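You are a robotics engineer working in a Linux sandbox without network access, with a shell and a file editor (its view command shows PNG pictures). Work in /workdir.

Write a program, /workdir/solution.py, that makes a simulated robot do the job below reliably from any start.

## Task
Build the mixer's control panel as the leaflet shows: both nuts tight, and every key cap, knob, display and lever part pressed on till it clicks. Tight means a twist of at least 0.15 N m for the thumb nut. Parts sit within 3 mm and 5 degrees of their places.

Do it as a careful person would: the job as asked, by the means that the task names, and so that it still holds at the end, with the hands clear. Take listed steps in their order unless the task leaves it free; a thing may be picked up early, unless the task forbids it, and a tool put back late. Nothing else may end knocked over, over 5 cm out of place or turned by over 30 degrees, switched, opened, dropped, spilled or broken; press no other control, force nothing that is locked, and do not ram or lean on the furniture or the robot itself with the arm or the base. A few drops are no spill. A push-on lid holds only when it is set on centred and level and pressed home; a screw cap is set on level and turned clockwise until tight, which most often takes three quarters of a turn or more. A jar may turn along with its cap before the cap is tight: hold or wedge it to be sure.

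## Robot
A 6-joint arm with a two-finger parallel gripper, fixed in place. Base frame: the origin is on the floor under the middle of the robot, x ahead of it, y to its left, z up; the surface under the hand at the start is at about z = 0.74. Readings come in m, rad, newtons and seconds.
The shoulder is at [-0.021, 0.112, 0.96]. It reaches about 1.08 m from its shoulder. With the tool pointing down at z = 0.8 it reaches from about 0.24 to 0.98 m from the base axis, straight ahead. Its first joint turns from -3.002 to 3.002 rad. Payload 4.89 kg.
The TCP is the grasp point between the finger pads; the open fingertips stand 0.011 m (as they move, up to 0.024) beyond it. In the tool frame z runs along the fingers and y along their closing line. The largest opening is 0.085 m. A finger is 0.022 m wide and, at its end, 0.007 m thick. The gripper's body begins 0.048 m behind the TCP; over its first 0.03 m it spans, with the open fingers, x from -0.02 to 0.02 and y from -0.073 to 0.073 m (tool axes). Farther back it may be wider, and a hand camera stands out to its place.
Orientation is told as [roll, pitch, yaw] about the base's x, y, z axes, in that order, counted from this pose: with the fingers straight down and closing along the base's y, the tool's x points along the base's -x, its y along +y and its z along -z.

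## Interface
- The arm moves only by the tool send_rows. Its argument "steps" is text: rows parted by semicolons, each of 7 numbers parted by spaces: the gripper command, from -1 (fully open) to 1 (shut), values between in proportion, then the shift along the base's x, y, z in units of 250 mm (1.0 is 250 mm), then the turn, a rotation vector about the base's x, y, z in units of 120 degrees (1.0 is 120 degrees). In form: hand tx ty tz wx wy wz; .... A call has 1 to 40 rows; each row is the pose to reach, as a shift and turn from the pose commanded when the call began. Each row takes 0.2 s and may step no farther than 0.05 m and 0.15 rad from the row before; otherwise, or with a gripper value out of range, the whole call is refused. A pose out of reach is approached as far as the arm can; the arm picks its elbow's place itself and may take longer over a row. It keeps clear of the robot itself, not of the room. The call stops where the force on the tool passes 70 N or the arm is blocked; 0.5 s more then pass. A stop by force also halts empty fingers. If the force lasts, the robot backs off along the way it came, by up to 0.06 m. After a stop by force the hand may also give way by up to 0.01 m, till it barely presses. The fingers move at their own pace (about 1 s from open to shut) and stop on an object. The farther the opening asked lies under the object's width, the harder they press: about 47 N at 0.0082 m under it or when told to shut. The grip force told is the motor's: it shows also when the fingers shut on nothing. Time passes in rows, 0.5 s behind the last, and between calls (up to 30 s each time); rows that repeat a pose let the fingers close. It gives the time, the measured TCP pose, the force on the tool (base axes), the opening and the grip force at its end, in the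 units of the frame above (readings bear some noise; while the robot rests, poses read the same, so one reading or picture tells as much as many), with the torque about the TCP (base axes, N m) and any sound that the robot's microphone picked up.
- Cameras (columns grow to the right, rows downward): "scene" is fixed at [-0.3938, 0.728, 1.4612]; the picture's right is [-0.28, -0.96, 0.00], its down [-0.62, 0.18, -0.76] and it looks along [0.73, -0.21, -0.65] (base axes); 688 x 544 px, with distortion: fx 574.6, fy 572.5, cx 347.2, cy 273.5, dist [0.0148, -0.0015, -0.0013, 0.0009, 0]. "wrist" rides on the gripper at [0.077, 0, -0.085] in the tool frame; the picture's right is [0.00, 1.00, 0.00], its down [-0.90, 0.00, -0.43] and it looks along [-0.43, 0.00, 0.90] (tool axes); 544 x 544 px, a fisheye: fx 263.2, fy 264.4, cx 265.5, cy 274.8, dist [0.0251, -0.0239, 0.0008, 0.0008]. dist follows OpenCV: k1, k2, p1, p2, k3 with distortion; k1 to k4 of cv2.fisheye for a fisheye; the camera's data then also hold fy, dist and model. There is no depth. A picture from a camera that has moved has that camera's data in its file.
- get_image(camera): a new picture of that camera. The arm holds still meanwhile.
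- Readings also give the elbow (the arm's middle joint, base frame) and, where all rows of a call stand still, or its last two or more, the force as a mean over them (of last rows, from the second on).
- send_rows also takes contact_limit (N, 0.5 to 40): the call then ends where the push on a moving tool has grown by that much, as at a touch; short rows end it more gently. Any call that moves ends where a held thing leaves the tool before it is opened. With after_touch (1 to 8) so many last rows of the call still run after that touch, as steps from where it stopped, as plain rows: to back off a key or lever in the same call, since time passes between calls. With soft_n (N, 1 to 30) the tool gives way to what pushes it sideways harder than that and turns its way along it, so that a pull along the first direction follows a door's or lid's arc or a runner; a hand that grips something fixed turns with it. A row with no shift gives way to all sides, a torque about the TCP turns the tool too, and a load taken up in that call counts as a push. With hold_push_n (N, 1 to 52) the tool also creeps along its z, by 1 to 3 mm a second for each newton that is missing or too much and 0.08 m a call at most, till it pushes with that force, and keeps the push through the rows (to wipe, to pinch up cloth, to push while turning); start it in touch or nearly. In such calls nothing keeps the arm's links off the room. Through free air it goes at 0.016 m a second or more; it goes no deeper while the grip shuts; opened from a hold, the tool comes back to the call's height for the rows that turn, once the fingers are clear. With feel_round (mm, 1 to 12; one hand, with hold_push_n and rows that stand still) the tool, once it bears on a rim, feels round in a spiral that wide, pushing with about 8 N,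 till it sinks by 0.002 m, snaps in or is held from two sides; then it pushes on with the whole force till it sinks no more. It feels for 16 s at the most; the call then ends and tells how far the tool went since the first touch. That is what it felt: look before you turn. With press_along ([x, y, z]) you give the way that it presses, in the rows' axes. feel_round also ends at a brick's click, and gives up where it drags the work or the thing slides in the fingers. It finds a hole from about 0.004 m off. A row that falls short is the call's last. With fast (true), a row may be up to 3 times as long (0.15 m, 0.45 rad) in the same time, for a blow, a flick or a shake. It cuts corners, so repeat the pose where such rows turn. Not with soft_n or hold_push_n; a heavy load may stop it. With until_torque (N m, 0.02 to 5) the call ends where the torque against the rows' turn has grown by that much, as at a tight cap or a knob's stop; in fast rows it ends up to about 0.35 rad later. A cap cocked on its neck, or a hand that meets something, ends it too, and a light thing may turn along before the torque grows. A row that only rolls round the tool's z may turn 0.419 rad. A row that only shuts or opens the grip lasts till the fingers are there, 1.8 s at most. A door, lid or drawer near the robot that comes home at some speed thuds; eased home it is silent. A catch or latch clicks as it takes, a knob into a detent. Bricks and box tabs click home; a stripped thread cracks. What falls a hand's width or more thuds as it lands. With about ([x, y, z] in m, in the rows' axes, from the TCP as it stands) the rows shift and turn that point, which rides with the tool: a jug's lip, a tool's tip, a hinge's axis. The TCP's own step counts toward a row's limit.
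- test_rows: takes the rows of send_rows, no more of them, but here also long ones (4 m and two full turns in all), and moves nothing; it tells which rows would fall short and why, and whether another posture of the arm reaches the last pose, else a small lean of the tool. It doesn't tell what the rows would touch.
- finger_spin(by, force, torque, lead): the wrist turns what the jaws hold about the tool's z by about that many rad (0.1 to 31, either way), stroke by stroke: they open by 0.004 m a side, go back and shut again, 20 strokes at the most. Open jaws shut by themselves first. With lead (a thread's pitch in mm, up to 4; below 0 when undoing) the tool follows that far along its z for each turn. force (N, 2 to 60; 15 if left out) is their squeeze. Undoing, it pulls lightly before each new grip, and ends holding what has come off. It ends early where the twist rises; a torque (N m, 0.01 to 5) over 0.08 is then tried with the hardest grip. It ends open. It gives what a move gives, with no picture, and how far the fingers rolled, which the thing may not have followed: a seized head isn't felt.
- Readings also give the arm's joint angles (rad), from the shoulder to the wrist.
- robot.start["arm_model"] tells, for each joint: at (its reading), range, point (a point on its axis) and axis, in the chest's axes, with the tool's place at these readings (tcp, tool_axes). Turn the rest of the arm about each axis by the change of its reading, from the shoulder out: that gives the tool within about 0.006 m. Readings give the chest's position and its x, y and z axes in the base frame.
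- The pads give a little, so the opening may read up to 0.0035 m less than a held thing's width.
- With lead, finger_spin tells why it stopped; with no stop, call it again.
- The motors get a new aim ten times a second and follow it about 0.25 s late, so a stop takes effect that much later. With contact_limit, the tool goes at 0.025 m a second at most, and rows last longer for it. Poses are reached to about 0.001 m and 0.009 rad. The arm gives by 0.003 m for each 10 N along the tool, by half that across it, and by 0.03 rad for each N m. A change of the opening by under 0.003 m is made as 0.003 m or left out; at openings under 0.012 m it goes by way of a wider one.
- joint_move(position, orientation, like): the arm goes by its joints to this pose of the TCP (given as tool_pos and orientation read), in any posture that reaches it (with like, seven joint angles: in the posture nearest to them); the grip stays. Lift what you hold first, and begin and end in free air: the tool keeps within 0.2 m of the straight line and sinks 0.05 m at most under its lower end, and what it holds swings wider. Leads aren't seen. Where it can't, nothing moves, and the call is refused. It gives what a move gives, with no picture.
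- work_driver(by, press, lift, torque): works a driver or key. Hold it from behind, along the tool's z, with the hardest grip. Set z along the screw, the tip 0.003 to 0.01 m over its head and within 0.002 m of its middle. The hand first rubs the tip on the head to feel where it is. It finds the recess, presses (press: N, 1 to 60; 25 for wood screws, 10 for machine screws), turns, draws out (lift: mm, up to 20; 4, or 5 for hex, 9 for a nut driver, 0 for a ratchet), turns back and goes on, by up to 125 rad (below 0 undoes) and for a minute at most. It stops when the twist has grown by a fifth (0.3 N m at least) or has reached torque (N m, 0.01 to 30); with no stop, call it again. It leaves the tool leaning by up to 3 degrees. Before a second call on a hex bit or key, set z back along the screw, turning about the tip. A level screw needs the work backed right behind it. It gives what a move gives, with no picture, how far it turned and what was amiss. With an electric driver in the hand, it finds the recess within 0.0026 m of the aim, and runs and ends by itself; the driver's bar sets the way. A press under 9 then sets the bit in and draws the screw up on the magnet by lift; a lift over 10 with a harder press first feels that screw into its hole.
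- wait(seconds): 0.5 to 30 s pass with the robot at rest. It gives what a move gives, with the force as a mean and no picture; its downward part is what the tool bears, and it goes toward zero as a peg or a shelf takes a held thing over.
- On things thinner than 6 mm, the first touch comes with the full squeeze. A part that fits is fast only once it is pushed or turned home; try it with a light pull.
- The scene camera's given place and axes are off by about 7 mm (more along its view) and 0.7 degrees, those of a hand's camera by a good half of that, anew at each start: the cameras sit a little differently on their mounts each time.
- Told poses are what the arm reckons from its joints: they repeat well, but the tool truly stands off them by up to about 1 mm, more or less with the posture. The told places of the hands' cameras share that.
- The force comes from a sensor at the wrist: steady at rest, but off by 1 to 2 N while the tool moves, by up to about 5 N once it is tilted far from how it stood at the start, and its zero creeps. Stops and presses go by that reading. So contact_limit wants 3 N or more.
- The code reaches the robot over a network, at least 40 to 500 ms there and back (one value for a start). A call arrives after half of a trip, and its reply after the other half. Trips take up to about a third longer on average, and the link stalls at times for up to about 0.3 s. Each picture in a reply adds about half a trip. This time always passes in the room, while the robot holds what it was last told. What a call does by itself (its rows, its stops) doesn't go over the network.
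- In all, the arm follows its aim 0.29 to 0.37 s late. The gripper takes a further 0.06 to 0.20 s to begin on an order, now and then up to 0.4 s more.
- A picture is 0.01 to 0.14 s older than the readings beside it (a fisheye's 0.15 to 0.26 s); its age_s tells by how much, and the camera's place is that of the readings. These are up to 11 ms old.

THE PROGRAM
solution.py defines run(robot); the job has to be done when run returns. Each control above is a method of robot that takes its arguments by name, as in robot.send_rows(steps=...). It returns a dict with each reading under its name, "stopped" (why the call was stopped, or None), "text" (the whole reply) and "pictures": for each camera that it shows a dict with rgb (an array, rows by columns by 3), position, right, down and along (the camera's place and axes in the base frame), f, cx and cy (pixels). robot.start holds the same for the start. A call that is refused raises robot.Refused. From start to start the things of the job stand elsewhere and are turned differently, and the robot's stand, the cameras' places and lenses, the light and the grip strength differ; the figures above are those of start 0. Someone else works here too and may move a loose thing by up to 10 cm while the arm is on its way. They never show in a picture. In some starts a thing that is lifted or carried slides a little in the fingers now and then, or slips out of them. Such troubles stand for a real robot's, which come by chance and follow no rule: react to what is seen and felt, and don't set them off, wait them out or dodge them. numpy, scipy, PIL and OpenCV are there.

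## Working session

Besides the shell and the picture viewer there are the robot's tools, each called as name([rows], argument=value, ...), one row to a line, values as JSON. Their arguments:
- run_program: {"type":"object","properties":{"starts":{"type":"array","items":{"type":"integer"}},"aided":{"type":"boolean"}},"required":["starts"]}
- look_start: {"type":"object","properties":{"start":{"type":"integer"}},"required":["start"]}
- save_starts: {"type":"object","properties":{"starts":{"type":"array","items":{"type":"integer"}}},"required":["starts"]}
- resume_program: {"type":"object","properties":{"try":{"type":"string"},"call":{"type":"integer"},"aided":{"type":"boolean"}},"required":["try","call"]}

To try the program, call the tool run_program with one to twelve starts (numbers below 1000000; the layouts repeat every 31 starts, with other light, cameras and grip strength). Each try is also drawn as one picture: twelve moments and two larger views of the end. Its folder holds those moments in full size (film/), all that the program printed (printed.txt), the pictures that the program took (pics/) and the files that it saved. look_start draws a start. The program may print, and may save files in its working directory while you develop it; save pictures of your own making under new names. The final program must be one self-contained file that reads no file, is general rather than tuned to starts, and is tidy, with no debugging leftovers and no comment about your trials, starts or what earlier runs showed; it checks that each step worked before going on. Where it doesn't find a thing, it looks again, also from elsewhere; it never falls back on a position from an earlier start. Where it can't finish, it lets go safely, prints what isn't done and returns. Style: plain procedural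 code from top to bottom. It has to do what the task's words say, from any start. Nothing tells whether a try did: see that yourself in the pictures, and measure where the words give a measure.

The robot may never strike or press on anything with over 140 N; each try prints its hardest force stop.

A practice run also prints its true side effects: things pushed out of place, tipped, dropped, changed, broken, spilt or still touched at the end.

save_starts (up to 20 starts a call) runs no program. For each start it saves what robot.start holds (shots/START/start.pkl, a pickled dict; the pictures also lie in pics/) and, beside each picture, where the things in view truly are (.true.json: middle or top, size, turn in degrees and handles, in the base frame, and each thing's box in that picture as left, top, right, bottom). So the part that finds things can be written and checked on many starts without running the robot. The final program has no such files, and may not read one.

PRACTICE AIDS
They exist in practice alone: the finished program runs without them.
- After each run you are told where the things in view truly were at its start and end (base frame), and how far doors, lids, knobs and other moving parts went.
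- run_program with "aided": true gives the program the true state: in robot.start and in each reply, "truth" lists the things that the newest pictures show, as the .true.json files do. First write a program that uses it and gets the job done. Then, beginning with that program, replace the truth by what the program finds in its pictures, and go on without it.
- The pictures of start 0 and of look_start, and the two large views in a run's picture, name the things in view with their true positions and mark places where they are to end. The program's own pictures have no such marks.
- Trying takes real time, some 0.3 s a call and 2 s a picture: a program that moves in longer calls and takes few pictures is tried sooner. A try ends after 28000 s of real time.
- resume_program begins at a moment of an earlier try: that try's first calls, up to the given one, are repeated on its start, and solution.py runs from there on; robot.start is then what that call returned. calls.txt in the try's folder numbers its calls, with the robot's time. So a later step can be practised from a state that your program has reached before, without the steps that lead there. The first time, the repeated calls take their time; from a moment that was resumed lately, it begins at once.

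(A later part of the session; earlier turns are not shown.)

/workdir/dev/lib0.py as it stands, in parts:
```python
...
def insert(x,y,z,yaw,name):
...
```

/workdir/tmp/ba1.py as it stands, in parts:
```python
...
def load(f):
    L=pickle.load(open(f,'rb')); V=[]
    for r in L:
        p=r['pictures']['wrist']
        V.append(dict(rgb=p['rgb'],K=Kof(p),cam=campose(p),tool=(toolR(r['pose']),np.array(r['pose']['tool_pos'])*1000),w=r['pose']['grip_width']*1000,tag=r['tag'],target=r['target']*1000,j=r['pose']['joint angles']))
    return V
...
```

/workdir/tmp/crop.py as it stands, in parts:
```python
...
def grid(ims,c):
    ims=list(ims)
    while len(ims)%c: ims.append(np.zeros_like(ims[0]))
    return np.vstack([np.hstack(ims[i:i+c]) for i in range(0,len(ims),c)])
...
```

```bash
cd /workdir; grep -v "^ move\|^servo\|    rel" runs/012_start0/printed.txt | cut -c1-230; grep -n "^ move" runs/012_start0/printed.txt | sed -n 12,22p | cut -c1-260; python3 - <<'E'
import pickle,sys,cv2
sys.path.insert(0,'tmp')
from crop import *
L=pickle.load(open('runs/012_start0/log.pkl','rb'))
print([r['tag'] for r in L])
cv2.imwrite('tmp/a.png',grid([cv2.resize(L[i]['pictures']['wrist']['rgb'][150:450,120:420,::-1],(450,450),interpolation=cv2.INTER_CUBIC) for i in (2,3,6,7,9,10,11,12)],4))
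E
```

```text
shut move [0.143  0.7539 0.7891] | 315.4 [0.1428, 0.754, 0.7695] [0.007, 0.002, 1.311] F [0.6, 0.4, 0.4] M [-0.04, 0.08, 0.01] w 0.0188 46.7 {'mean force': '[0.52, 0.28, 0.21]'}
lift move [0.143  0.7539 0.8801] | 317.1 [0.1428, 0.7538, 0.8604] [0.007, 0.004, 1.311] F [0.6, -0.2, -0.4] M [0.02, 0.09, -0.01] w 0.0188 47.0 {}
lower move [0.416  0.5849 0.824 ] | 327.1 [0.4156, 0.5859, 0.8127] [0.0, 0.004, 0.878] F [1.9, 4.7, -9.8] M [0.03, 0.06, 0.03] w 0.0188 46.9 {'stopped in row 6': "the force on the tool changed by as much as was asked; the commande
    [30.62 47.03 72.7 ] [1.9, 4.7, -9.8] None None [] stopped in row 6: the force on the tool changed by as much as was asked; the commanded pose now lies on the row's line, as far along as the tool got
still | 333.8 [0.4175, 0.5853, 0.8058] [0.0, 0.002, 0.876] F [-0.4, -1.9, -0.4] M [0.15, 0.05, 0.0] w 0.0188 46.8 {'mean force': '[1.0, -0.87, 7.67]', 'the tool went since the first ': '[0.0002, 0.0002, -0.0001]', 'stopped in row 
    [32.46 47.79 65.8 ] [-0.4, -1.9, -0.4] [1.0, -0.87, 7.67] None [[0.0002, 0.0002, -0.0001]] stopped in row 5: it sank and bears again, or is held from two sides; the commanded pose is now the measured one
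still | 336.2 [0.4175, 0.5853, 0.8057] [0.0, 0.002, 0.876] F [-2.9, -4.3, 15.3] M [0.03, 0.13, 0.0] w 0.0188 46.8 {'mean force': '[-2.65, -3.94, 14.35]'}
    [32.46 47.79 65.7 ] [-2.9, -4.3, 15.3] [-2.65, -3.94, 14.35] None [] None
still | 338.7 [0.4176, 0.5854, 0.8056] [0.0, 0.0, 0.878] F [-4.8, -6.1, 25.7] M [-0.11, 0.18, 0.01] w 0.0188 46.7 {'mean force': '[-4.39, -5.92, 23.91]'}
    [32.47 47.94 65.6 ] [-4.8, -6.1, 25.7] [-4.39, -5.92, 23.91] None [] None
still | 341.1 [0.4185, 0.5866, 0.8] [0.0, -0.002, 0.876] F [-5.9, -4.9, 34.6] M [-0.12, 0.13, -0.01] w 0.0188 47.0 {'mean force': '[-5.26, -5.23, 31.14]'}
    [32.39 49.43 60.  ] [-5.9, -4.9, 34.6] [-5.26, -5.23, 31.14] None [] None
still | 343.5 [0.4185, 0.5866, 0.7999] [0.0, -0.004, 0.876] F [-7.9, -7.0, 45.3] M [-0.21, 0.18, -0.02] w 0.0188 46.6 {'mean force': '[-7.58, -6.89, 44.1]'}
    [32.39 49.43 59.9 ] [-7.9, -7.0, 45.3] [-7.58, -6.89, 44.1] None [] None
shut move [0.4998 0.2984 0.7875] | 357.0 [0.4985, 0.2976, 0.7676] [0.0, 0.0, -0.302] F [-0.4, 0.0, 0.6] M [0.01, -0.05, 0.0] w 0.0319 46.7 {'mean force': '[-0.05, 0.22, 0.48]'}
lift move [0.4998 0.2984 0.8805] | 358.7 [0.4986, 0.2977, 0.8607] [0.0, 0.0, -0.302] F [-0.1, 0.1, -0.6] M [-0.01, -0.01, -0.02] w 0.0319 47.1 {}
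lower move [0.3684 0.6253 0.8218] | 373.1 [0.3676, 0.6232, 0.8063] [-0.003, -0.005, -0.703] F [1.2, -0.3, -0.5] M [-0.04, 0.08, 0.01] w 0.0319 46.9 {'stopped in row 20': "the force on the tool changed by as much as was asked; the 
    [-30.13  44.7   66.3 ] [1.2, -0.3, -0.5] None None [] stopped in row 20: the force on the tool changed by as much as was asked; the commanded pose now lies on the row's line, as far along as the tool got
still | 390.8 [0.3686, 0.6227, 0.8031] [-0.021, 0.003, -0.7] F [0.6, 0.8, 4.6] M [0.01, -0.02, 0.01] w 0.0319 47.0 {'mean force': '[0.23, 0.51, 6.53]', 'the tool went since the first ': '[0.0007, -0.0009, -0.0003]'}
    [-29.04  44.96  63.1 ] [0.6, 0.8, 4.6] [0.23, 0.51, 6.53] None [[0.0007, -0.0009, -0.0003]] None
still | 393.2 [0.3689, 0.6229, 0.803] [-0.019, 0.003, -0.702] F [-1.3, -1.9, 15.5] M [-0.05, 0.01, -0.03] w 0.0319 46.3 {'mean force': '[-0.97, -1.32, 13.65]'}
    [-28.94  45.3   63.  ] [-1.3, -1.9, 15.5] [-0.97, -1.32, 13.65] None [] None
still | 395.6 [0.3689, 0.6229, 0.8029] [-0.019, 0.003, -0.702] F [-3.2, -4.6, 25.7] M [-0.11, 0.06, -0.06] w 0.0319 47.2 {'mean force': '[-3.01, -3.98, 23.95]'}
    [-28.94  45.3   62.9 ] [-3.2, -4.6, 25.7] [-3.01, -3.98, 23.95] None [] None
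still | 398.1 [0.3689, 0.6224, 0.8019] [-0.019, 0.002, -0.702] F [-2.2, -7.2, 34.6] M [-0.18, 0.12, -0.02] w 0.0319 46.7 {'mean force': '[-2.22, -6.31, 33.16]', 'heard': 'snap'}
    [-28.62  44.92  61.9 ] [-2.2, -7.2, 34.6] [-2.22, -6.31, 33.16] snap [] None
40: move [0.3685 0.6241 0.8805] | 363.4 [0.3683, 0.6222, 0.8598] [0.002, 0.007, -0.695] F [0.3, 0.2, 0.0] M [-0.02, 0.03, 0.0] w 0.0319 46.5 {}
58: move [0.3689 0.6224 0.8019] | 400.5 [0.3689, 0.6224, 0.802] [-0.019, 0.002, -0.702] F [0.1, 0.3, 0.0] M [-0.04, 0.01, 0.0] w 0.0409 0.0 {'mean force': '[0.14, 0.13, -0.1]'}
59: move [0.3689 0.6224 0.8519] | 401.8 [0.3679, 0.6214, 0.8341] [-0.03, 0.007, -0.702] F [0.5, -0.2, 0.1] M [0.04, 0.08, -0.01] w 0.0409 0.1 {}
60: move [0.3689 0.6224 0.8519] | 403.1 [0.3679, 0.6215, 0.8341] [-0.031, 0.007, -0.702] F [0.3, 0.2, -0.2] M [-0.02, 0.06, 0.0] w 0.0409 0.1 {'mean force': '[0.36, -0.07, -0.14]'}
61: move [0.7452 0.5381 0.84  ] | 406.8 [0.7435, 0.5384, 0.8225] [-0.014, 0.0, 0.528] F [0.5, -0.1, -0.3] M [0.02, 0.07, 0.0] w 0.0409 0.1 {}
62: move [0.7452 0.5381 0.7875] | 409.3 [0.7444, 0.5377, 0.7706] [-0.012, 0.0, 0.527] F [-0.1, 0.1, 0.9] M [-0.02, 0.05, 0.01] w 0.0409 0.3 {'mean force': '[-0.39, -0.23, 1.51]'}
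63: move [0.7452 0.5381 0.84  ] | 410.9 [0.7449, 0.5378, 0.8225] [-0.014, 0.0, 0.525] F [0.0, -0.3, -0.1] M [0.04, 0.01, -0.01] w 0.0409 0.1 {}
64: move [0.6924 0.478  0.84  ] | 413.6 [0.6915, 0.4769, 0.8229] [-0.016, -0.784, 1.363] F [-1.8, 0.5, -1.6] M [0.14, -0.22, -0.2] w 0.0409 0.0 {}
65: move [0.6924 0.478  0.7809] | 415.2 [0.692, 0.4775, 0.7635] [-0.014, -0.785, 1.36] F [-1.6, 1.0, 0.4] M [0.16, -0.14, -0.15] w 0.0409 0.4 {'mean force': '[-1.72, 0.42, -0.4]'}
66: move [0.6924 0.478  0.84  ] | 416.8 [0.6919, 0.4773, 0.8224] [-0.014, -0.784, 1.361] F [-1.5, 0.5, -2.0] M [0.18, -0.22, -0.16] w 0.0409 0.0 {}
67: move [0.449  0.5241 0.84  ] | 419.0 [0.4485, 0.5231, 0.8225] [-0.012, 0.002, 0.873] F [0.8, 0.2, 0.0] M [-0.01, 0.13, 0.01] w 0.0409 0.1 {}
['held0', 'held1', 'aboveknob', 'afterknob', 'held0', 'held1', 'abovedisp', 'afterdisp', 'stem', 'stem', 'peg', 'peg', 'peg']
```

View /workdir/tmp/a.png

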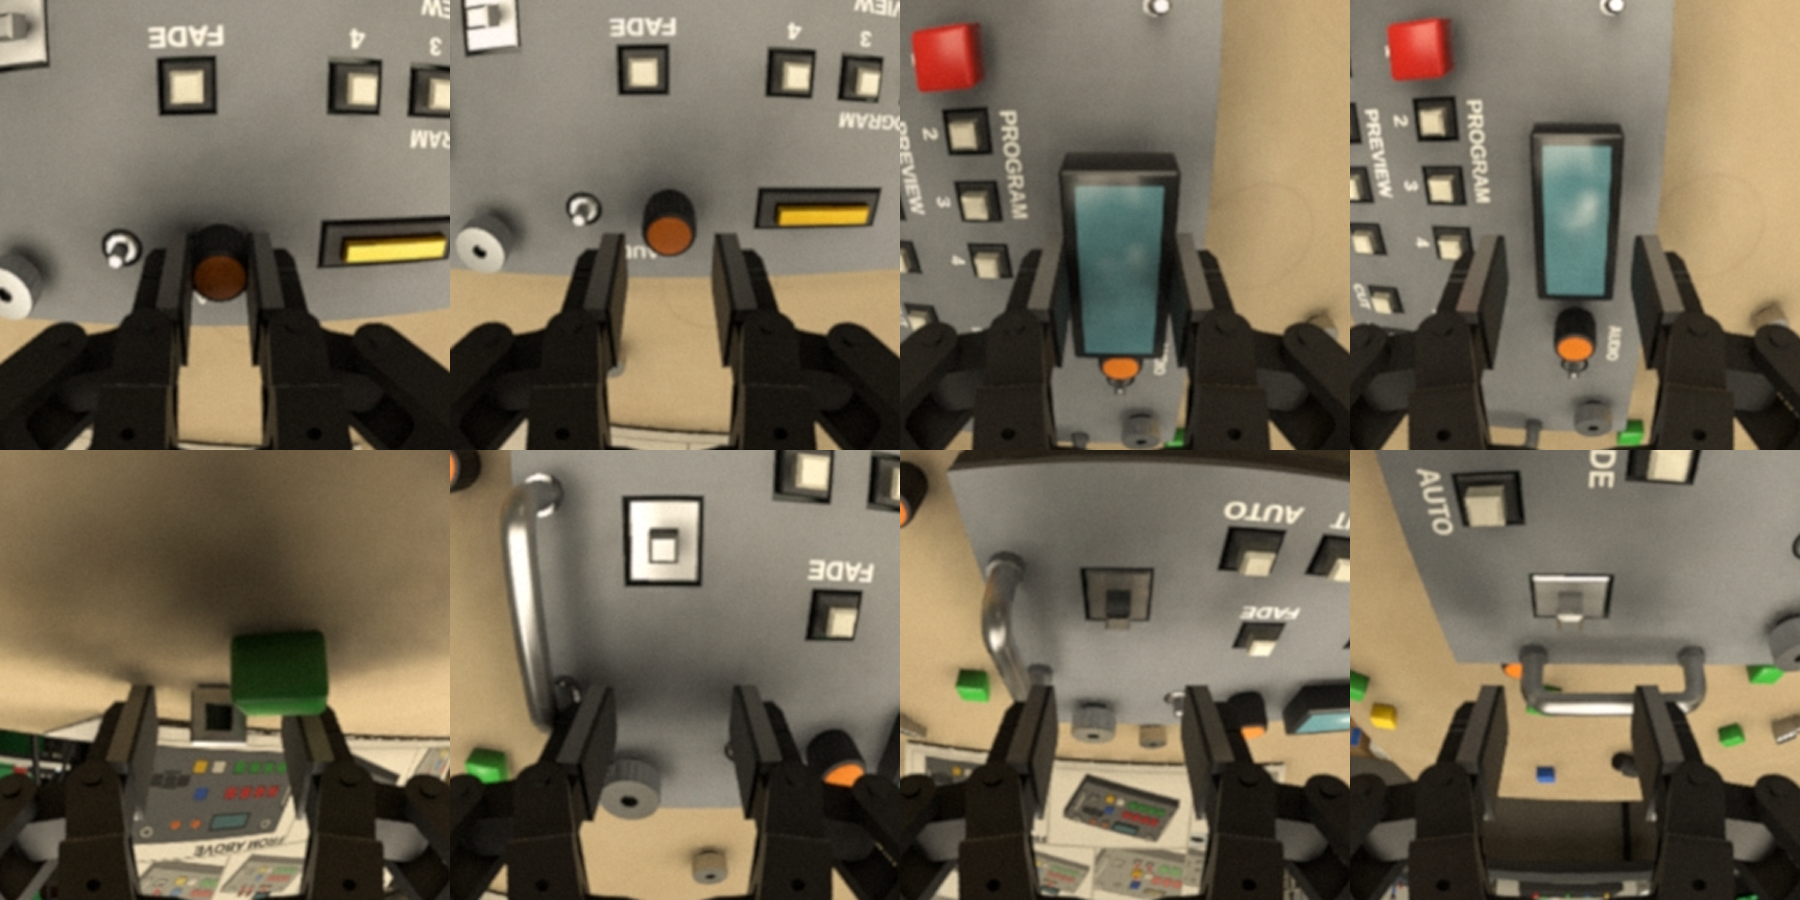

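```bash
cd /workdir; ls; ls dev tmp runs; wc -l dev/*; cat dev/lib0.py
```

```text
dev
pics
runs
shots
solution.py
start0
tmp
dev:
b.sh
e1.py
e2.py
e3.py
e4.py
e5.py
e6.py
e7.py
e8.py
fit2.py
fitlib.py
lib0.py

runs:
002_start1
004_start0
005_start0
006_start0
007_start0
008_start0
009_start0
010_start0
011_start0
012_start0

tmp:
P1.pkl
P2.pkl
P4.pkl
a.png
b.png
ba1.py
ba2.py
ba3.py
ba4.py
ba5.py
c1.py
c2.py
crop.py
leaf.png
leaf.py
m0.png
m12.png
m18.png
m6.png
mont.py
tab.py
tab2.py
    1 dev/b.sh
   17 dev/e1.py
   22 dev/e2.py
   19 dev/e3.py
   22 dev/e4.py
   12 dev/e5.py
   15 dev/e6.py
    9 dev/e7.py
   11 dev/e8.py
   23 dev/fit2.py
  112 dev/fitlib.py
   78 dev/lib0.py
  341 total
import numpy as np, cv2, pickle
from scipy.spatial.transform import Rotation as Rot
R0=np.diag([-1.,1,-1])
def rv(v): return Rot.from_rotvec(np.array(v,float)).as_matrix()
def Rz(a): return rv([0,0,a])
def toolR(r): return Rot.from_euler('xyz',r['orientation']).as_matrix()@R0
class S: pass
def init(robot):
    S.robot=robot; S.last=robot.start; S.p=np.array(robot.start['tool_pos']); S.R=toolR(robot.start); S.g=-1; S.log=[]
def note(r,tag=''):
    S.last=r
    print(tag,'|',r['time'],r['tool_pos'],r['orientation'],'F',r['wrist_force'],'M',r['moment'],'w',r['grip_width'],r['finger_force'],{k[:30]:str(v)[:150] for k,v in r.items() if k not in KNOWN})
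    return r
def gcmd(w): return float(np.clip(1-2*w/0.085,-1,1))
def move(p,R=None,g=None,step=0.045,rstep=0.14,hold=0,tag='',**kw):
    if R is None: R=S.R
    if g is not None: S.g=g
    p=np.array(p,float)
    d=p-S.p; w=Rot.from_matrix(R@S.R.T).as_rotvec()
    n=max(1,int(np.ceil(max(np.linalg.norm(d)/step,np.linalg.norm(w)/rstep))))
    rows=[' '.join('%.6f'%x for x in [S.g,*(d*k/n/0.25),*(w*k/n/np.radians(120))]) for k in list(range(1,n+1))+[n]*hold]
    r=S.robot.send_rows(steps='; '.join(rows),**kw)
    S.p=p;S.R=R
    if r['stopped'] or 'hold_push_n' in kw or 'soft_n' in kw:
        S.p=np.array(r['tool_pos']);S.R=toolR(r)
    return note(r,tag+' move %s'%np.round(p,4))
def pic(cam='wrist'):
    r=S.robot.get_image(camera=cam)
    S.log.append(r)
    return r
def save():
    pickle.dump(S.log,open('log.pkl','wb'))
CAM=np.array([0.077,0,-0.085])
def look(t,dist,yaw,tilt=0,ray=0.2,tag=''):
    R=Rz(np.radians(yaw))@rv([0,-np.radians(tilt),0])@R0
    d=R@np.array([-np.sin(ray),0,np.cos(ray)])
    p=np.array(t)-d*dist-R@CAM
    if np.linalg.norm((p-S.p)[:2])>0.1 or True:
        move([S.p[0],S.p[1],max(S.p[2],0.84)]); move([p[0],p[1],max(p[2],0.84)],R)
    move(p,R,hold=2)
    r=pic(); r['pose']=S.last; r['tag']=tag; r['target']=np.array(t)
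    return r
KNOWN=['stopped', 'text', 'time', 'tool_pos', 'orientation', 'wrist_force', 'moment', 'grip_width', 'finger_force', 'joint angles', 'elbow', "joints allow a turn about the tool's z of", 'chest position', 'chest axes', 'truth', 'pictures']
def mv(p,R=None,w=None,**kw): return move(np.array(p)/1000,R,None if w is None else gcmd(w/1000),**kw)
def here(): return S.p*1000
def snap(tag,t=None,cam='wrist'):
    r=pic(cam); r['pose']=S.last; r['tag']=tag; r['target']=S.p.copy() if t is None else np.array(t)/1000; return r
def Y(a): return Rz(np.radians(a))@R0
def meas(): return np.array(S.last['tool_pos'])*1000
def servo(p,R,n=3,tag='servo',**kw):
    mv(p,R,hold=1,tag=tag,**kw)
    for i in range(n):
        e=np.array(p)-meas(); dR=R@toolR(S.last).T
        if np.linalg.norm(e[:2])<0.25 and np.linalg.norm(Rot.from_matrix(dR).as_rotvec())<0.002: break
        mv(here()+e,dR@S.R,hold=1,tag=tag)
CH=np.array([361.9,569.6,740]); QC=Rz(np.radians(-40.05))
def ch(x,y,z): return CH+QC@[x,y,z]
def tr(r,name):
    for t in r['truth']:
        if name in t['name']: print('   TRUTH',t['name'],(QC.T@(np.array(t['centre'])*1000-CH)).round(1),t['yaw'],t['tilt'],t['foot_top_z'])
def sync(r,tag=''):
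    note(r,tag); S.p=np.array(r['tool_pos']); S.R=toolR(r); return r
def pick(x,y,z,yaw,w):
    mv([*here()[:2],max(here()[2],850)]); mv([x,y,850],Y(yaw),w=w); servo([x,y,z+22],Y(yaw),n=1); mv(here()-[0,0,22],hold=1)
    mv(here(),w=0,hold=1,tag='shut'); a=meas(); snap('held0'); mv(here()+[0,0,860-z],tag='lift'); snap('held1'); return a-[x,y,0]
def rel(): return (QC.T@(meas()-CH)).round(2)
def still(n,tag='still',**kw):
    r=S.robot.send_rows(steps='; '.join(['%f 0 0 0 0 0 0'%S.g]*n),**kw); sync(r,tag); print('    rel',rel()); return r
def brief(r): print('   ',rel(),r['wrist_force'],r.get('mean force'),r.get('heard'),[v for k,v in r.items() if 'first' in k],r['stopped'])
def insert(x,y,z,yaw,name):
    t=ch(x,y,0)
    mv([*here()[:2],max(here()[2],740+z+25)]);mv([t[0],t[1],here()[2]],Y(yaw)); servo([t[0],t[1],740+z],Y(yaw),n=2); snap('above'+name)
    r=mv(here()-[0,0,22],contact_limit=3,step=0.001,tag='lower'); brief(r)
    r=still(5,hold_push_n=10,feel_round=3); brief(r)
    for f in (15,25,35,45):
        if r.get('heard'): break
        r=still(8,hold_push_n=f); brief(r)
    mv(here(),w=S.last['grip_width']*1000+9,hold=2); mv(here()+[0,0,50]); snap('after'+name)
```

```bash
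cd /workdir; cat dev/fitlib.py dev/fit2.py dev/b.sh; cat dev/e8.py
```

```text
import numpy as np, cv2
from scipy.spatial.transform import Rotation as Rot
from scipy.optimize import least_squares
from scipy.spatial import ConvexHull
def rv(v): return Rot.from_rotvec(np.array(v,float)).as_matrix()
def Rz(a): return rv([0,0,a])
def prism(x,y,z0,z1,a,b=None,top=None,n=24):
    if b is None:
        t=np.arange(n)*2*np.pi/n; ring=lambda a: np.c_[np.cos(t),np.sin(t)]*a/2
        lo=ring(a); hi=ring(top if top else a)
    else:
        s=np.array([[1,1],[-1,1],[-1,-1],[1,-1]])/2
        lo=s*[a,b]; hi=s*([a-top,b-top] if top else [a,b])
    return np.r_[np.c_[lo+[x,y],np.full(len(lo),z0)],np.c_[hi+[x,y],np.full(len(lo),z1)]]
def pix(K,d):
    r=np.hypot(d[...,0],d[...,1])+1e-12;th=np.arctan2(r,d[...,2]);k=K[4:]
    td=th*(1+k[0]*th**2+k[1]*th**4+k[2]*th**6+k[3]*th**8)/r
    return np.stack([K[2]+K[0]*td*d[...,0],K[3]+K[1]*td*d[...,1]],-1)
def Kof(p): return np.array([p['f'],p['fy'],p['cx'],p['cy'],*p['dist']])
def campose(p):
    return Rot.from_matrix(np.stack([p['right'],p['down'],p['along']],1)).as_matrix(),np.array(p['position'])*1000
def hidden(eye,P,solids,eps=0.3):
    h=np.zeros(len(P),bool); D=P-eye; L=np.linalg.norm(D,axis=1)
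    for V in solids:
        E=ConvexHull(V).equations
        a=E[:,:3]@eye+E[:,3]+0.05; b=D@E[:,:3].T
        t=-a/np.where(np.abs(b)<1e-9,1e-9,b)
        t0=np.where(b<0,t,0).max(1); t1=np.where(b>=0,t,9).min(1)
        h|=(t0<t1)&(t0<1-eps/L)
    return h
def search(img,uv,n,reach,pol):
    s=np.arange(-reach-1,reach+1.01,.5); t=np.c_[-n[:,1],n[:,0]]
    prof=0
    for o in (-1,0,1):
        q=(uv+o*t)[:,None]+s[None,:,None]*n[:,None]
        prof=prof+cv2.remap(img,q[...,0].astype('f4'),q[...,1].astype('f4'),cv2.INTER_CUBIC)
    d=prof[:,2:]-prof[:,:-2]; g=np.linalg.norm(d,axis=2)/3*(d.sum(2)*pol[:,None]<=0); s=s[1:-1]
    pk=(g[:,1:-1]>=g[:,:-2])&(g[:,1:-1]>g[:,2:])
    sc=g[:,1:-1]*pk*np.exp(-.5*(s[1:-1]/reach)**2*2)
    i=sc.argmax(1)+1; r=np.arange(len(uv))
    a,b,c=g[r,i-1],g[r,i],g[r,i+1]
    return s[i]+.25*(a-c)/np.minimum(a-2*b+c,-1e-6), np.where(sc.max(1)>0,b,0)
def samples(edges,Rc,c,K,step=3):
    """edges: list of (V, mode); returns (solid,i,j,alpha)"""
    out=[]
    for k,(V,mode) in enumerate(edges):
        mode=mode.rstrip('+-'); d=(V-c)@Rc
        if d[:,2].min()<5: continue
        n=len(V)//2
        sil=cv2.convexHull((d[:,:2]/d[:,2:]*1000).astype('f4'),returnPoints=False).ravel()
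        sil=[(a,b) for a,b in zip(sil,np.roll(sil,-1))]
        top=[(n+i,n+(i+1)%n) for i in range(n)]
        issil=lambda e: e in sil or e[::-1] in sil
        es={'sil':sil,'top':top,'far':[e for e in top if issil(e)],'both':sil+[e for e in top if not issil(e)],'hole':[e for e in top if not issil(e)],'all':None}[mode]
        if es is None: es=sil+[e for e in top if not issil(e)]
        uv=pix(K,d)
        for a,b in es:
            L=np.linalg.norm(uv[a]-uv[b])
            if n>4: al=[.5] if L>1 else []
            else: al=np.linspace(2/L,1-2/L,max(1,int((L-4)/step)+1)+2)[1:-1] if L>5 else []
            out+=[(k,a,b,x) for x in al]
    return np.array(out).reshape(-1,4)
def points(edges,sm):
    off=np.cumsum([0]+[len(V) for V,_ in edges]); A=np.vstack([V for V,_ in edges])
    k=off[sm[:,0].astype(int)]; a=A[k+sm[:,1].astype(int)]; b=A[k+sm[:,2].astype(int)]
    return a+(b-a)*sm[:,3:],(b-a)/np.linalg.norm(b-a,axis=1,keepdims=True)
def gripper(w):
    out=[np.array([[x,y,z] for x in(-22,22) for y in(-75,75) for z in(-100,-45)])]
    for s in(1,-1):
        out.append(np.array([[x,s*y,z] for x in(-13,13) for y,z in((w/2-1.5,26-13*(w/85)**2),(w/2+9,26-13*(w/85)**2),(w/2-1.5,-50),(w/2+32,-50))]))
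    return out
NOM=np.array([[0,-.9035,-.4286],[1,0,0],[0,-.4286,.9035]]); NOM=Rot.from_matrix(NOM).as_matrix(); NOMP=np.array([77,0,-85.])
def adjust(views,model,P,free,camfn,reaches=(6,4,3,2,2),gam=1.0,verbose=True):
    """model(P,view)->(edges,blockers) in world mm"""
    P=dict(P)
    for reach in reaches:
        obs=[]
        for v in views:
            Rc,c,K=camfn(P,v); edges,blk=model(P,v)
            sm=samples(edges,Rc,c,K); X,T=points(edges,sm)
            Rt=Rc@NOM.T; pt=c-Rt@NOMP
            uv=pix(K,(X-c)@Rc)
            ok=~hidden(c,X,blk+[g@Rt.T+pt for g in gripper(v['w'])])&(np.linalg.norm(uv-K[2:4],axis=1)<262)&(uv>8).all(1)&(uv<535).all(1)
            sm,X,T,uv=sm[ok],X[ok],T[ok],uv[ok]
            t=pix(K,(X+T*.1-c)@Rc)-uv; t/=np.linalg.norm(t,axis=1,keepdims=True); n=np.c_[t[:,1],-t[:,0]]
            img=((v['rgb']/255.)**gam*255).astype('f4')
            ks=sm[:,0].astype(int); pol=np.array([{'+':1,'-':-1}.get(m[-1],0) for _,m in edges])[ks]
            mid=np.array([V[len(V)//2:].mean(0) if m.startswith(('top','hole')) else V.mean(0) for V,m in edges])[ks]
            n*=np.sign(((uv-pix(K,(X+(mid-X)*.05-c)@Rc))*n).sum(1))[:,None]
            o,g=search(img,uv,n,reach,pol); ok=g>5
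            obs.append((sm[ok],(uv+o[:,None]*n)[ok],n[ok],np.minimum(g[ok]/25,1)))
        def res(x,split=False):
            Q={**P,**dict(zip(free,x))}; out=[]
            for v,(sm,uv,n,w) in zip(views,obs):
                Rc,c,K=camfn(Q,v); X,_=points(model(Q,v)[0],sm)
                out.append(((pix(K,(X-c)@Rc)-uv)*n).sum(1)*(1 if split else w))
            return out if split else np.concatenate(out+[(x-x0)*0.02])
        x0=np.array([P[k] for k in free],float)
        s=least_squares(res,x0,loss='cauchy',f_scale=reach/6,max_nfev=12,x_scale='jac')
        P.update(zip(free,s.x))
    r=res(s.x,True)
    if verbose: print('mad',np.round([np.median(np.abs(x)) for x in r],2),'all',np.median(np.abs(np.concatenate(r))).round(3)); print({k:round(float(P[k]),2) for k in free})
    return P,obs,r
def draw(v,model,P,camfn,obs,centre,half,n=600):
    Rc,c,K=camfn(P,v); d=centre-c; D=np.linalg.norm(d); d=d/D
    r=-(Rc[:,0]-d*(Rc[:,0]@d));r/=np.linalg.norm(r);dn=np.cross(d,r)
    X,Y=np.meshgrid(np.linspace(-half,half,n),np.linspace(-half,half,n))
    uv=pix(K,(centre+X[...,None]*r+Y[...,None]*dn-c)@Rc).astype('f4')
    im=cv2.remap(v['rgb'][:,:,::-1],uv[...,0],uv[...,1],cv2.INTER_CUBIC)
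    W,_=points(model(P,v)[0],obs[0]); W=W-c; W=W/(W@d)[:,None]*D
    for x,y in zip(W@r,W@dn): cv2.circle(im,(int((x/half+1)/2*(n-1)*16),int((y/half+1)/2*(n-1)*16)),16,(255,0,255),-1,cv2.LINE_AA,4)
    return im
CAL={'rx': -0.71, 'ry': -1.95, 'rz': -2.65, 'tx': -1.55, 'ty': -0.41, 'tz': 2.86,'mix':.5,'mixr':.5}
def camfn(P,v):
    Rc,c=v['cam']; Rt=Rc@NOM.T; R,t=v['tool']; pt=c-Rt@NOMP
    Rt=rv(Rot.from_matrix(R@Rt.T).as_rotvec()*P['mixr'])@Rt; pt=pt+(t-pt)*P['mix']
    return Rt@rv(np.array([P['rx'],P['ry'],P['rz']])/1000)@NOM, pt+Rt@(NOMP+[P['tx'],P['ty'],P['tz']]), v['K']
def view(r):
    p=r['pictures']['wrist']
    return dict(rgb=p['rgb'],K=Kof(p),cam=campose(p),tool=(toolR(r['pose']),np.array(r['pose']['tool_pos'])*1000),w=r['pose']['grip_width']*1000,tag=r['tag'],target=r['target']*1000,j=r['pose']['joint angles'])
def PR(P): return Rz(np.radians(P['yaw']))@rv([np.radians(P.get('roll',0)),np.radians(P.get('pitch',0)),0]), np.array([P['X'],P['Y'],P['Z']])
def place(P,E,B=None):
    R,t=PR(P)
    return [(V@R.T+t,m) for V,m in E],[V@R.T+t for V in (B if B is not None else [V for V,_ in E])]
def alongy(V): return V[:,[0,2,1]]
KEYS=[(x,y) for y in(-8,-52) for x in(-95,-67,-39,-11)]+[(41,-8),(26,-52),(56,-52)]
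def plate(P,v):
    t=3; E=[(prism(0,0,0,t,280,160),'far')]
    E+=[(prism(x,y,0,t,18,18),'hole') for x,y in KEYS]
    E+=[(prism(-30,46,0,t,55,19),'hole'),(prism(96,-31,0,t,23,29),'hole')]
    E+=[(prism(x,46,0,t,15),'hole') for x in(32,66)]+[(prism(x,58,0,t,7.4),'hole') for x in(-108,108)]
    H=[]
    for s in(1,-1):
        H+=[alongy(prism(s*130,27,-54,24,10))]+[prism(s*130,y,t,27,12) for y in(-50,20)]
    return place(P,E,H)
cd /workdir; cat dev/lib0.py dev/fitlib.py dev/fit2.py dev/$1.py > solution.py
def run(robot):
    init(robot); S.g=gcmd(.03)
    pick(142.7,753.6,769,75,34); insert(32,46,80,49.95,'knob')
    pick(498.5,297.6,767,-17,46); insert(-30,46,76,-40.05,'disp')
    look(np.array([.700,.512,.75]),0.125,30,tag='stem')
    look(np.array([.6945,.488,.75]),0.13,78,tilt=45,ray=0.5,tag='stem')
    look(ch(96,-31,45)/1000,0.125,50,tag='peg')
    look(ch(96,-31,45)/1000,0.14,50,tilt=30,ray=.3,tag='peg')
    look(ch(96,-31,45)/1000,0.14,-40,tilt=30,ray=.3,tag='peg')
    mv(here()+[0,0,60])
    save()
```

View /workdir/start0/pics/000_scene.png

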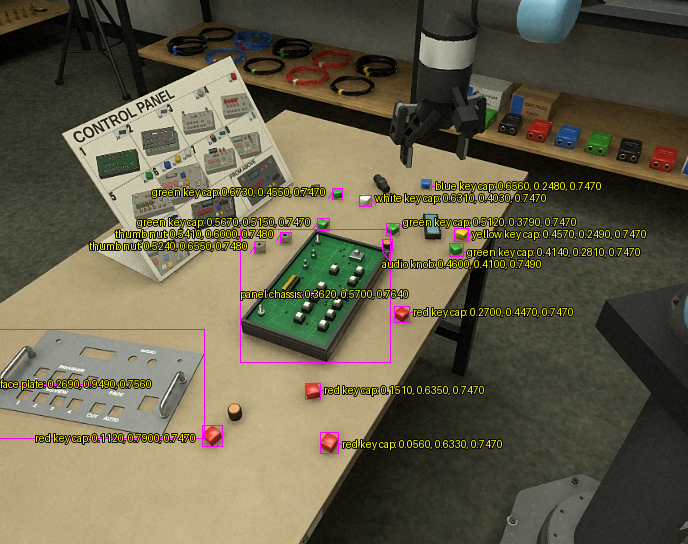

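View /workdir/start0/pics/000_wrist.png

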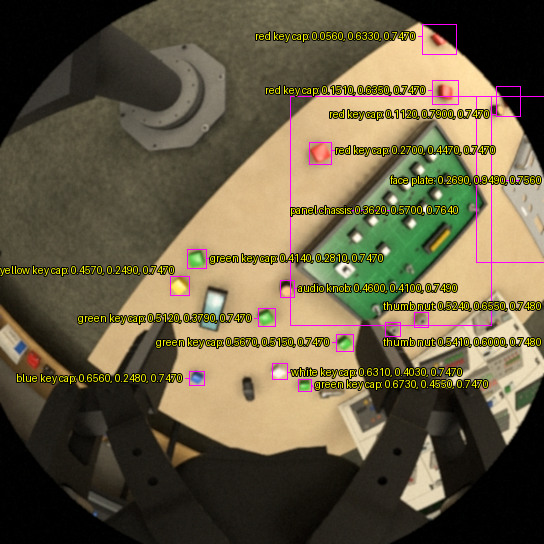

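```bash
cd /workdir; cat tmp/leaf.py; cat tmp/tab2.py; cat tmp/crop.py; ls runs/012_start0 runs/012_start0/pics; cat shots/0/pics/*wrist*.true.json | head -c 1500; ls shots/0/pics
```

```text
import pickle,cv2,numpy as np
L=pickle.load(open('runs/004_start0/log.pkl','rb'))
a=np.array([0.495,0.837,0.74]); u=np.array([0.657,-0.753,0]); n=np.array([0.753,0.657,0]); t=np.radians(27)
up=n*np.sin(t)+np.array([0,0,1])*np.cos(t)
def proj(p,X):
    d=X-p['position']; x=d@p['right'];y=d@p['down'];z=d@p['along']
    r=np.hypot(x,y);th=np.arctan2(r,z);k=p['dist']
    td=th*(1+k[0]*th**2+k[1]*th**4+k[2]*th**6+k[3]*th**8)
    return (p['cx']+p['f']*td*x/r).astype('f4'),(p['cy']+p['fy']*td*y/r).astype('f4')
ims=[]
for r,(x,y) in zip(L[2:8],((.07,.22),(.21,.22),(.35,.22),(.35,.12),(.21,.12),(.07,.12))):
    p=r['pictures']['wrist']
    X,Y=np.meshgrid(x+np.linspace(-.1,.1,640),y+np.linspace(.06,-.13,608))
    ims.append(cv2.remap(p['rgb'][:,:,::-1],*proj(p,a+X[...,None]*u+Y[...,None]*up),cv2.INTER_CUBIC))
cv2.imwrite('tmp/leaf.png',np.vstack([np.hstack(ims[:3]),np.hstack(ims[3:][::-1])]))
print(L[2]['truth'].keys() if isinstance(L[2]['truth'],dict) else [ (t['name'],t['centre']) for t in L[2]['truth']])
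print(L[0]['truth'])
import pickle,cv2,numpy as np,json
for s in range(31):
    d=pickle.load(open(f'shots/{s}/start.pkl','rb'))
    th={}
    for c in ('scene','wrist'):
        for t in json.load(open(f'shots/{s}/pics/000_{c}.true.json'))['things']:
            th[(t['name'],tuple(t['centre']))]=t
    a=np.array(d['arm_model']['point'][0])+d['chest position']
    r=sorted([(round(float(np.hypot(*(np.array(t['centre'])-a)[:2])),3),t['name']) for t in th.values()])
    print(s,a.round(3),r[0],r[-3:], d['pictures']['wrist']['cx'],d['pictures']['wrist']['dist'])
p=pickle.load(open(f'shots/0/start.pkl','rb'))['pictures']['scene']
def bp(u,v,z):
    d=p['along']+p['right']*(u-p['cx'])/p['f']+p['down']*(v-p['cy'])/p['fy']
    return p['position']+d*(z-p['position'][2])/d[2]
print(bp(161,281,.74),bp(293,183,.74),bp(95,247,.74))
for z in (.95,1.0,1.03,1.05): print(z,bp(63,132,z),bp(232,57,z))
print(bp(528,173,.74),bp(300,110,.74),bp(300,540,.74))
for n,u,v in (('disp',432,226),('grip',381,184),('stem',308,190),('knob',235,411)): print(n,bp(u,v,.748))
import pickle,cv2,numpy as np,sys
def proj(p,X):
    d=X-p['position']; x=d@p['right'];y=d@p['down'];z=d@p['along']
    r=np.hypot(x,y)+1e-12;th=np.arctan2(r,z);k=p['dist']
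    td=th*(1+k[0]*th**2+k[1]*th**4+k[2]*th**6+k[3]*th**8)
    return (p['cx']+p['f']*td*x/r).astype('f4'),(p['cy']+p['fy']*td*y/r).astype('f4')
def persp(p,t,half,n):
    d=t-p['position'];D=np.linalg.norm(d);d=d/D
    r=-(p['right']-d*(p['right']@d));r/=np.linalg.norm(r);dn=np.cross(d,r)
    X,Y=np.meshgrid(np.linspace(-half,half,n),np.linspace(-half,half,n))
    return cv2.remap(p['rgb'][:,:,::-1],*proj(p,t+X[...,None]*r+Y[...,None]*dn),cv2.INTER_CUBIC)
def grid(ims,c):
    ims=list(ims)
    while len(ims)%c: ims.append(np.zeros_like(ims[0]))
    return np.vstack([np.hstack(ims[i:i+c]) for i in range(0,len(ims),c)])
if __name__=='__main__':
    L=pickle.load(open('runs/005_start0/log.pkl','rb'))
    cv2.imwrite('tmp/a.png',grid([persp(r['pictures']['wrist'],r['target'],.06,600) for r in L if r['tag']=='cho']+[persp(L[0]['pictures']['wrist'],L[0]['target'],.16,600)],3))
    cv2.imwrite('tmp/b.png',grid([persp(r['pictures']['wrist'],r['target'],.042,320) for r in L if r['tag'] in('knob','cap','nut','stem','grip','disp')],6))
runs/012_start0:
calls.txt
film
film.png
log.pkl
pics
printed.txt
solution.py

runs/012_start0/pics:
105_wrist.json
105_wrist.png
107_wrist.json
107_wrist.png
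114_wrist.json
114_wrist.png
124_wrist.json
124_wrist.png
131_wrist.json
131_wrist.png
133_wrist.json
133_wrist.png
140_wrist.json
140_wrist.png
149_wrist.json
149_wrist.png
153_wrist.json
153_wrist.png
158_wrist.json
158_wrist.png
162_wrist.json
162_wrist.png
166_wrist.json
166_wrist.png
170_wrist.json
170_wrist.png
{"time_s": 0.0, "things": [{"name": "panel chassis", "centre": [0.362, 0.57, 0.764], "size": [0.28, 0.16, 0.048], "yaw": -40.0, "tilt": 0, "foot_top_z": [0.74, 0.788], "box": [290, 96, 491, 325]}, {"name": "face plate", "centre": [0.269, 0.949, 0.756], "size": [0.28, 0.16, 0.032], "yaw": -117.0, "tilt": 0, "foot_top_z": [0.74, 0.772], "box": [476, 96, 563, 262]}, {"name": "thumb nut", "centre": [0.541, 0.6, 0.748], "size": [0.022, 0.022, 0.016], "yaw": -76.0, "tilt": 0, "foot_top_z": [0.74, 0.756], "box": [385, 322, 400, 336]}, {"name": "thumb nut", "centre": [0.524, 0.655, 0.748], "size": [0.022, 0.022, 0.016], "yaw": -71.0, "tilt": 0, "foot_top_z": [0.74, 0.756], "box": [414, 312, 428, 327]}, {"name": "red key cap", "centre": [0.056, 0.633, 0.747], "size": [0.02, 0.02, 0.015], "yaw": 42.0, "tilt": 0, "foot_top_z": [0.74, 0.755], "box": [422, 24, 456, 54]}, {"name": "red key cap", "centre": [0.27, 0.447, 0.747], "size": [0.02, 0.02, 0.015], "yaw": 120.0, "tilt": 0, "foot_top_z": [0.74, 0.755], "box": [309, 142, 331, 164]}, {"name": "red key cap", "centre": [0.151, 0.635, 0.747], "size": [0.02, 0.02, 0.015], "yaw": 89.0, "tilt": 0, "foot_top_z": [0.74, 0.755], "box": [432, 80, 458, 104]}, {"name": "red key cap", "centre": [0.112, 0.79, 0.747], "size": [0.02, 0.02, 0.015], "yaw": 123.0, "tilt": 0, "foot_top_z": [0.74, 0.755], "box": [496, 86, 520, 116]}, {"name": "green key cap", "centre": [0.414, 0.281, 0.747], "size": [0.02, 0.02, 0.015], "yaw": -167.0, "tilt":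 0, "foot_top_000_scene.json
000_scene.png
000_scene.true.json
000_wrist.json
000_wrist.png
000_wrist.true.json
```

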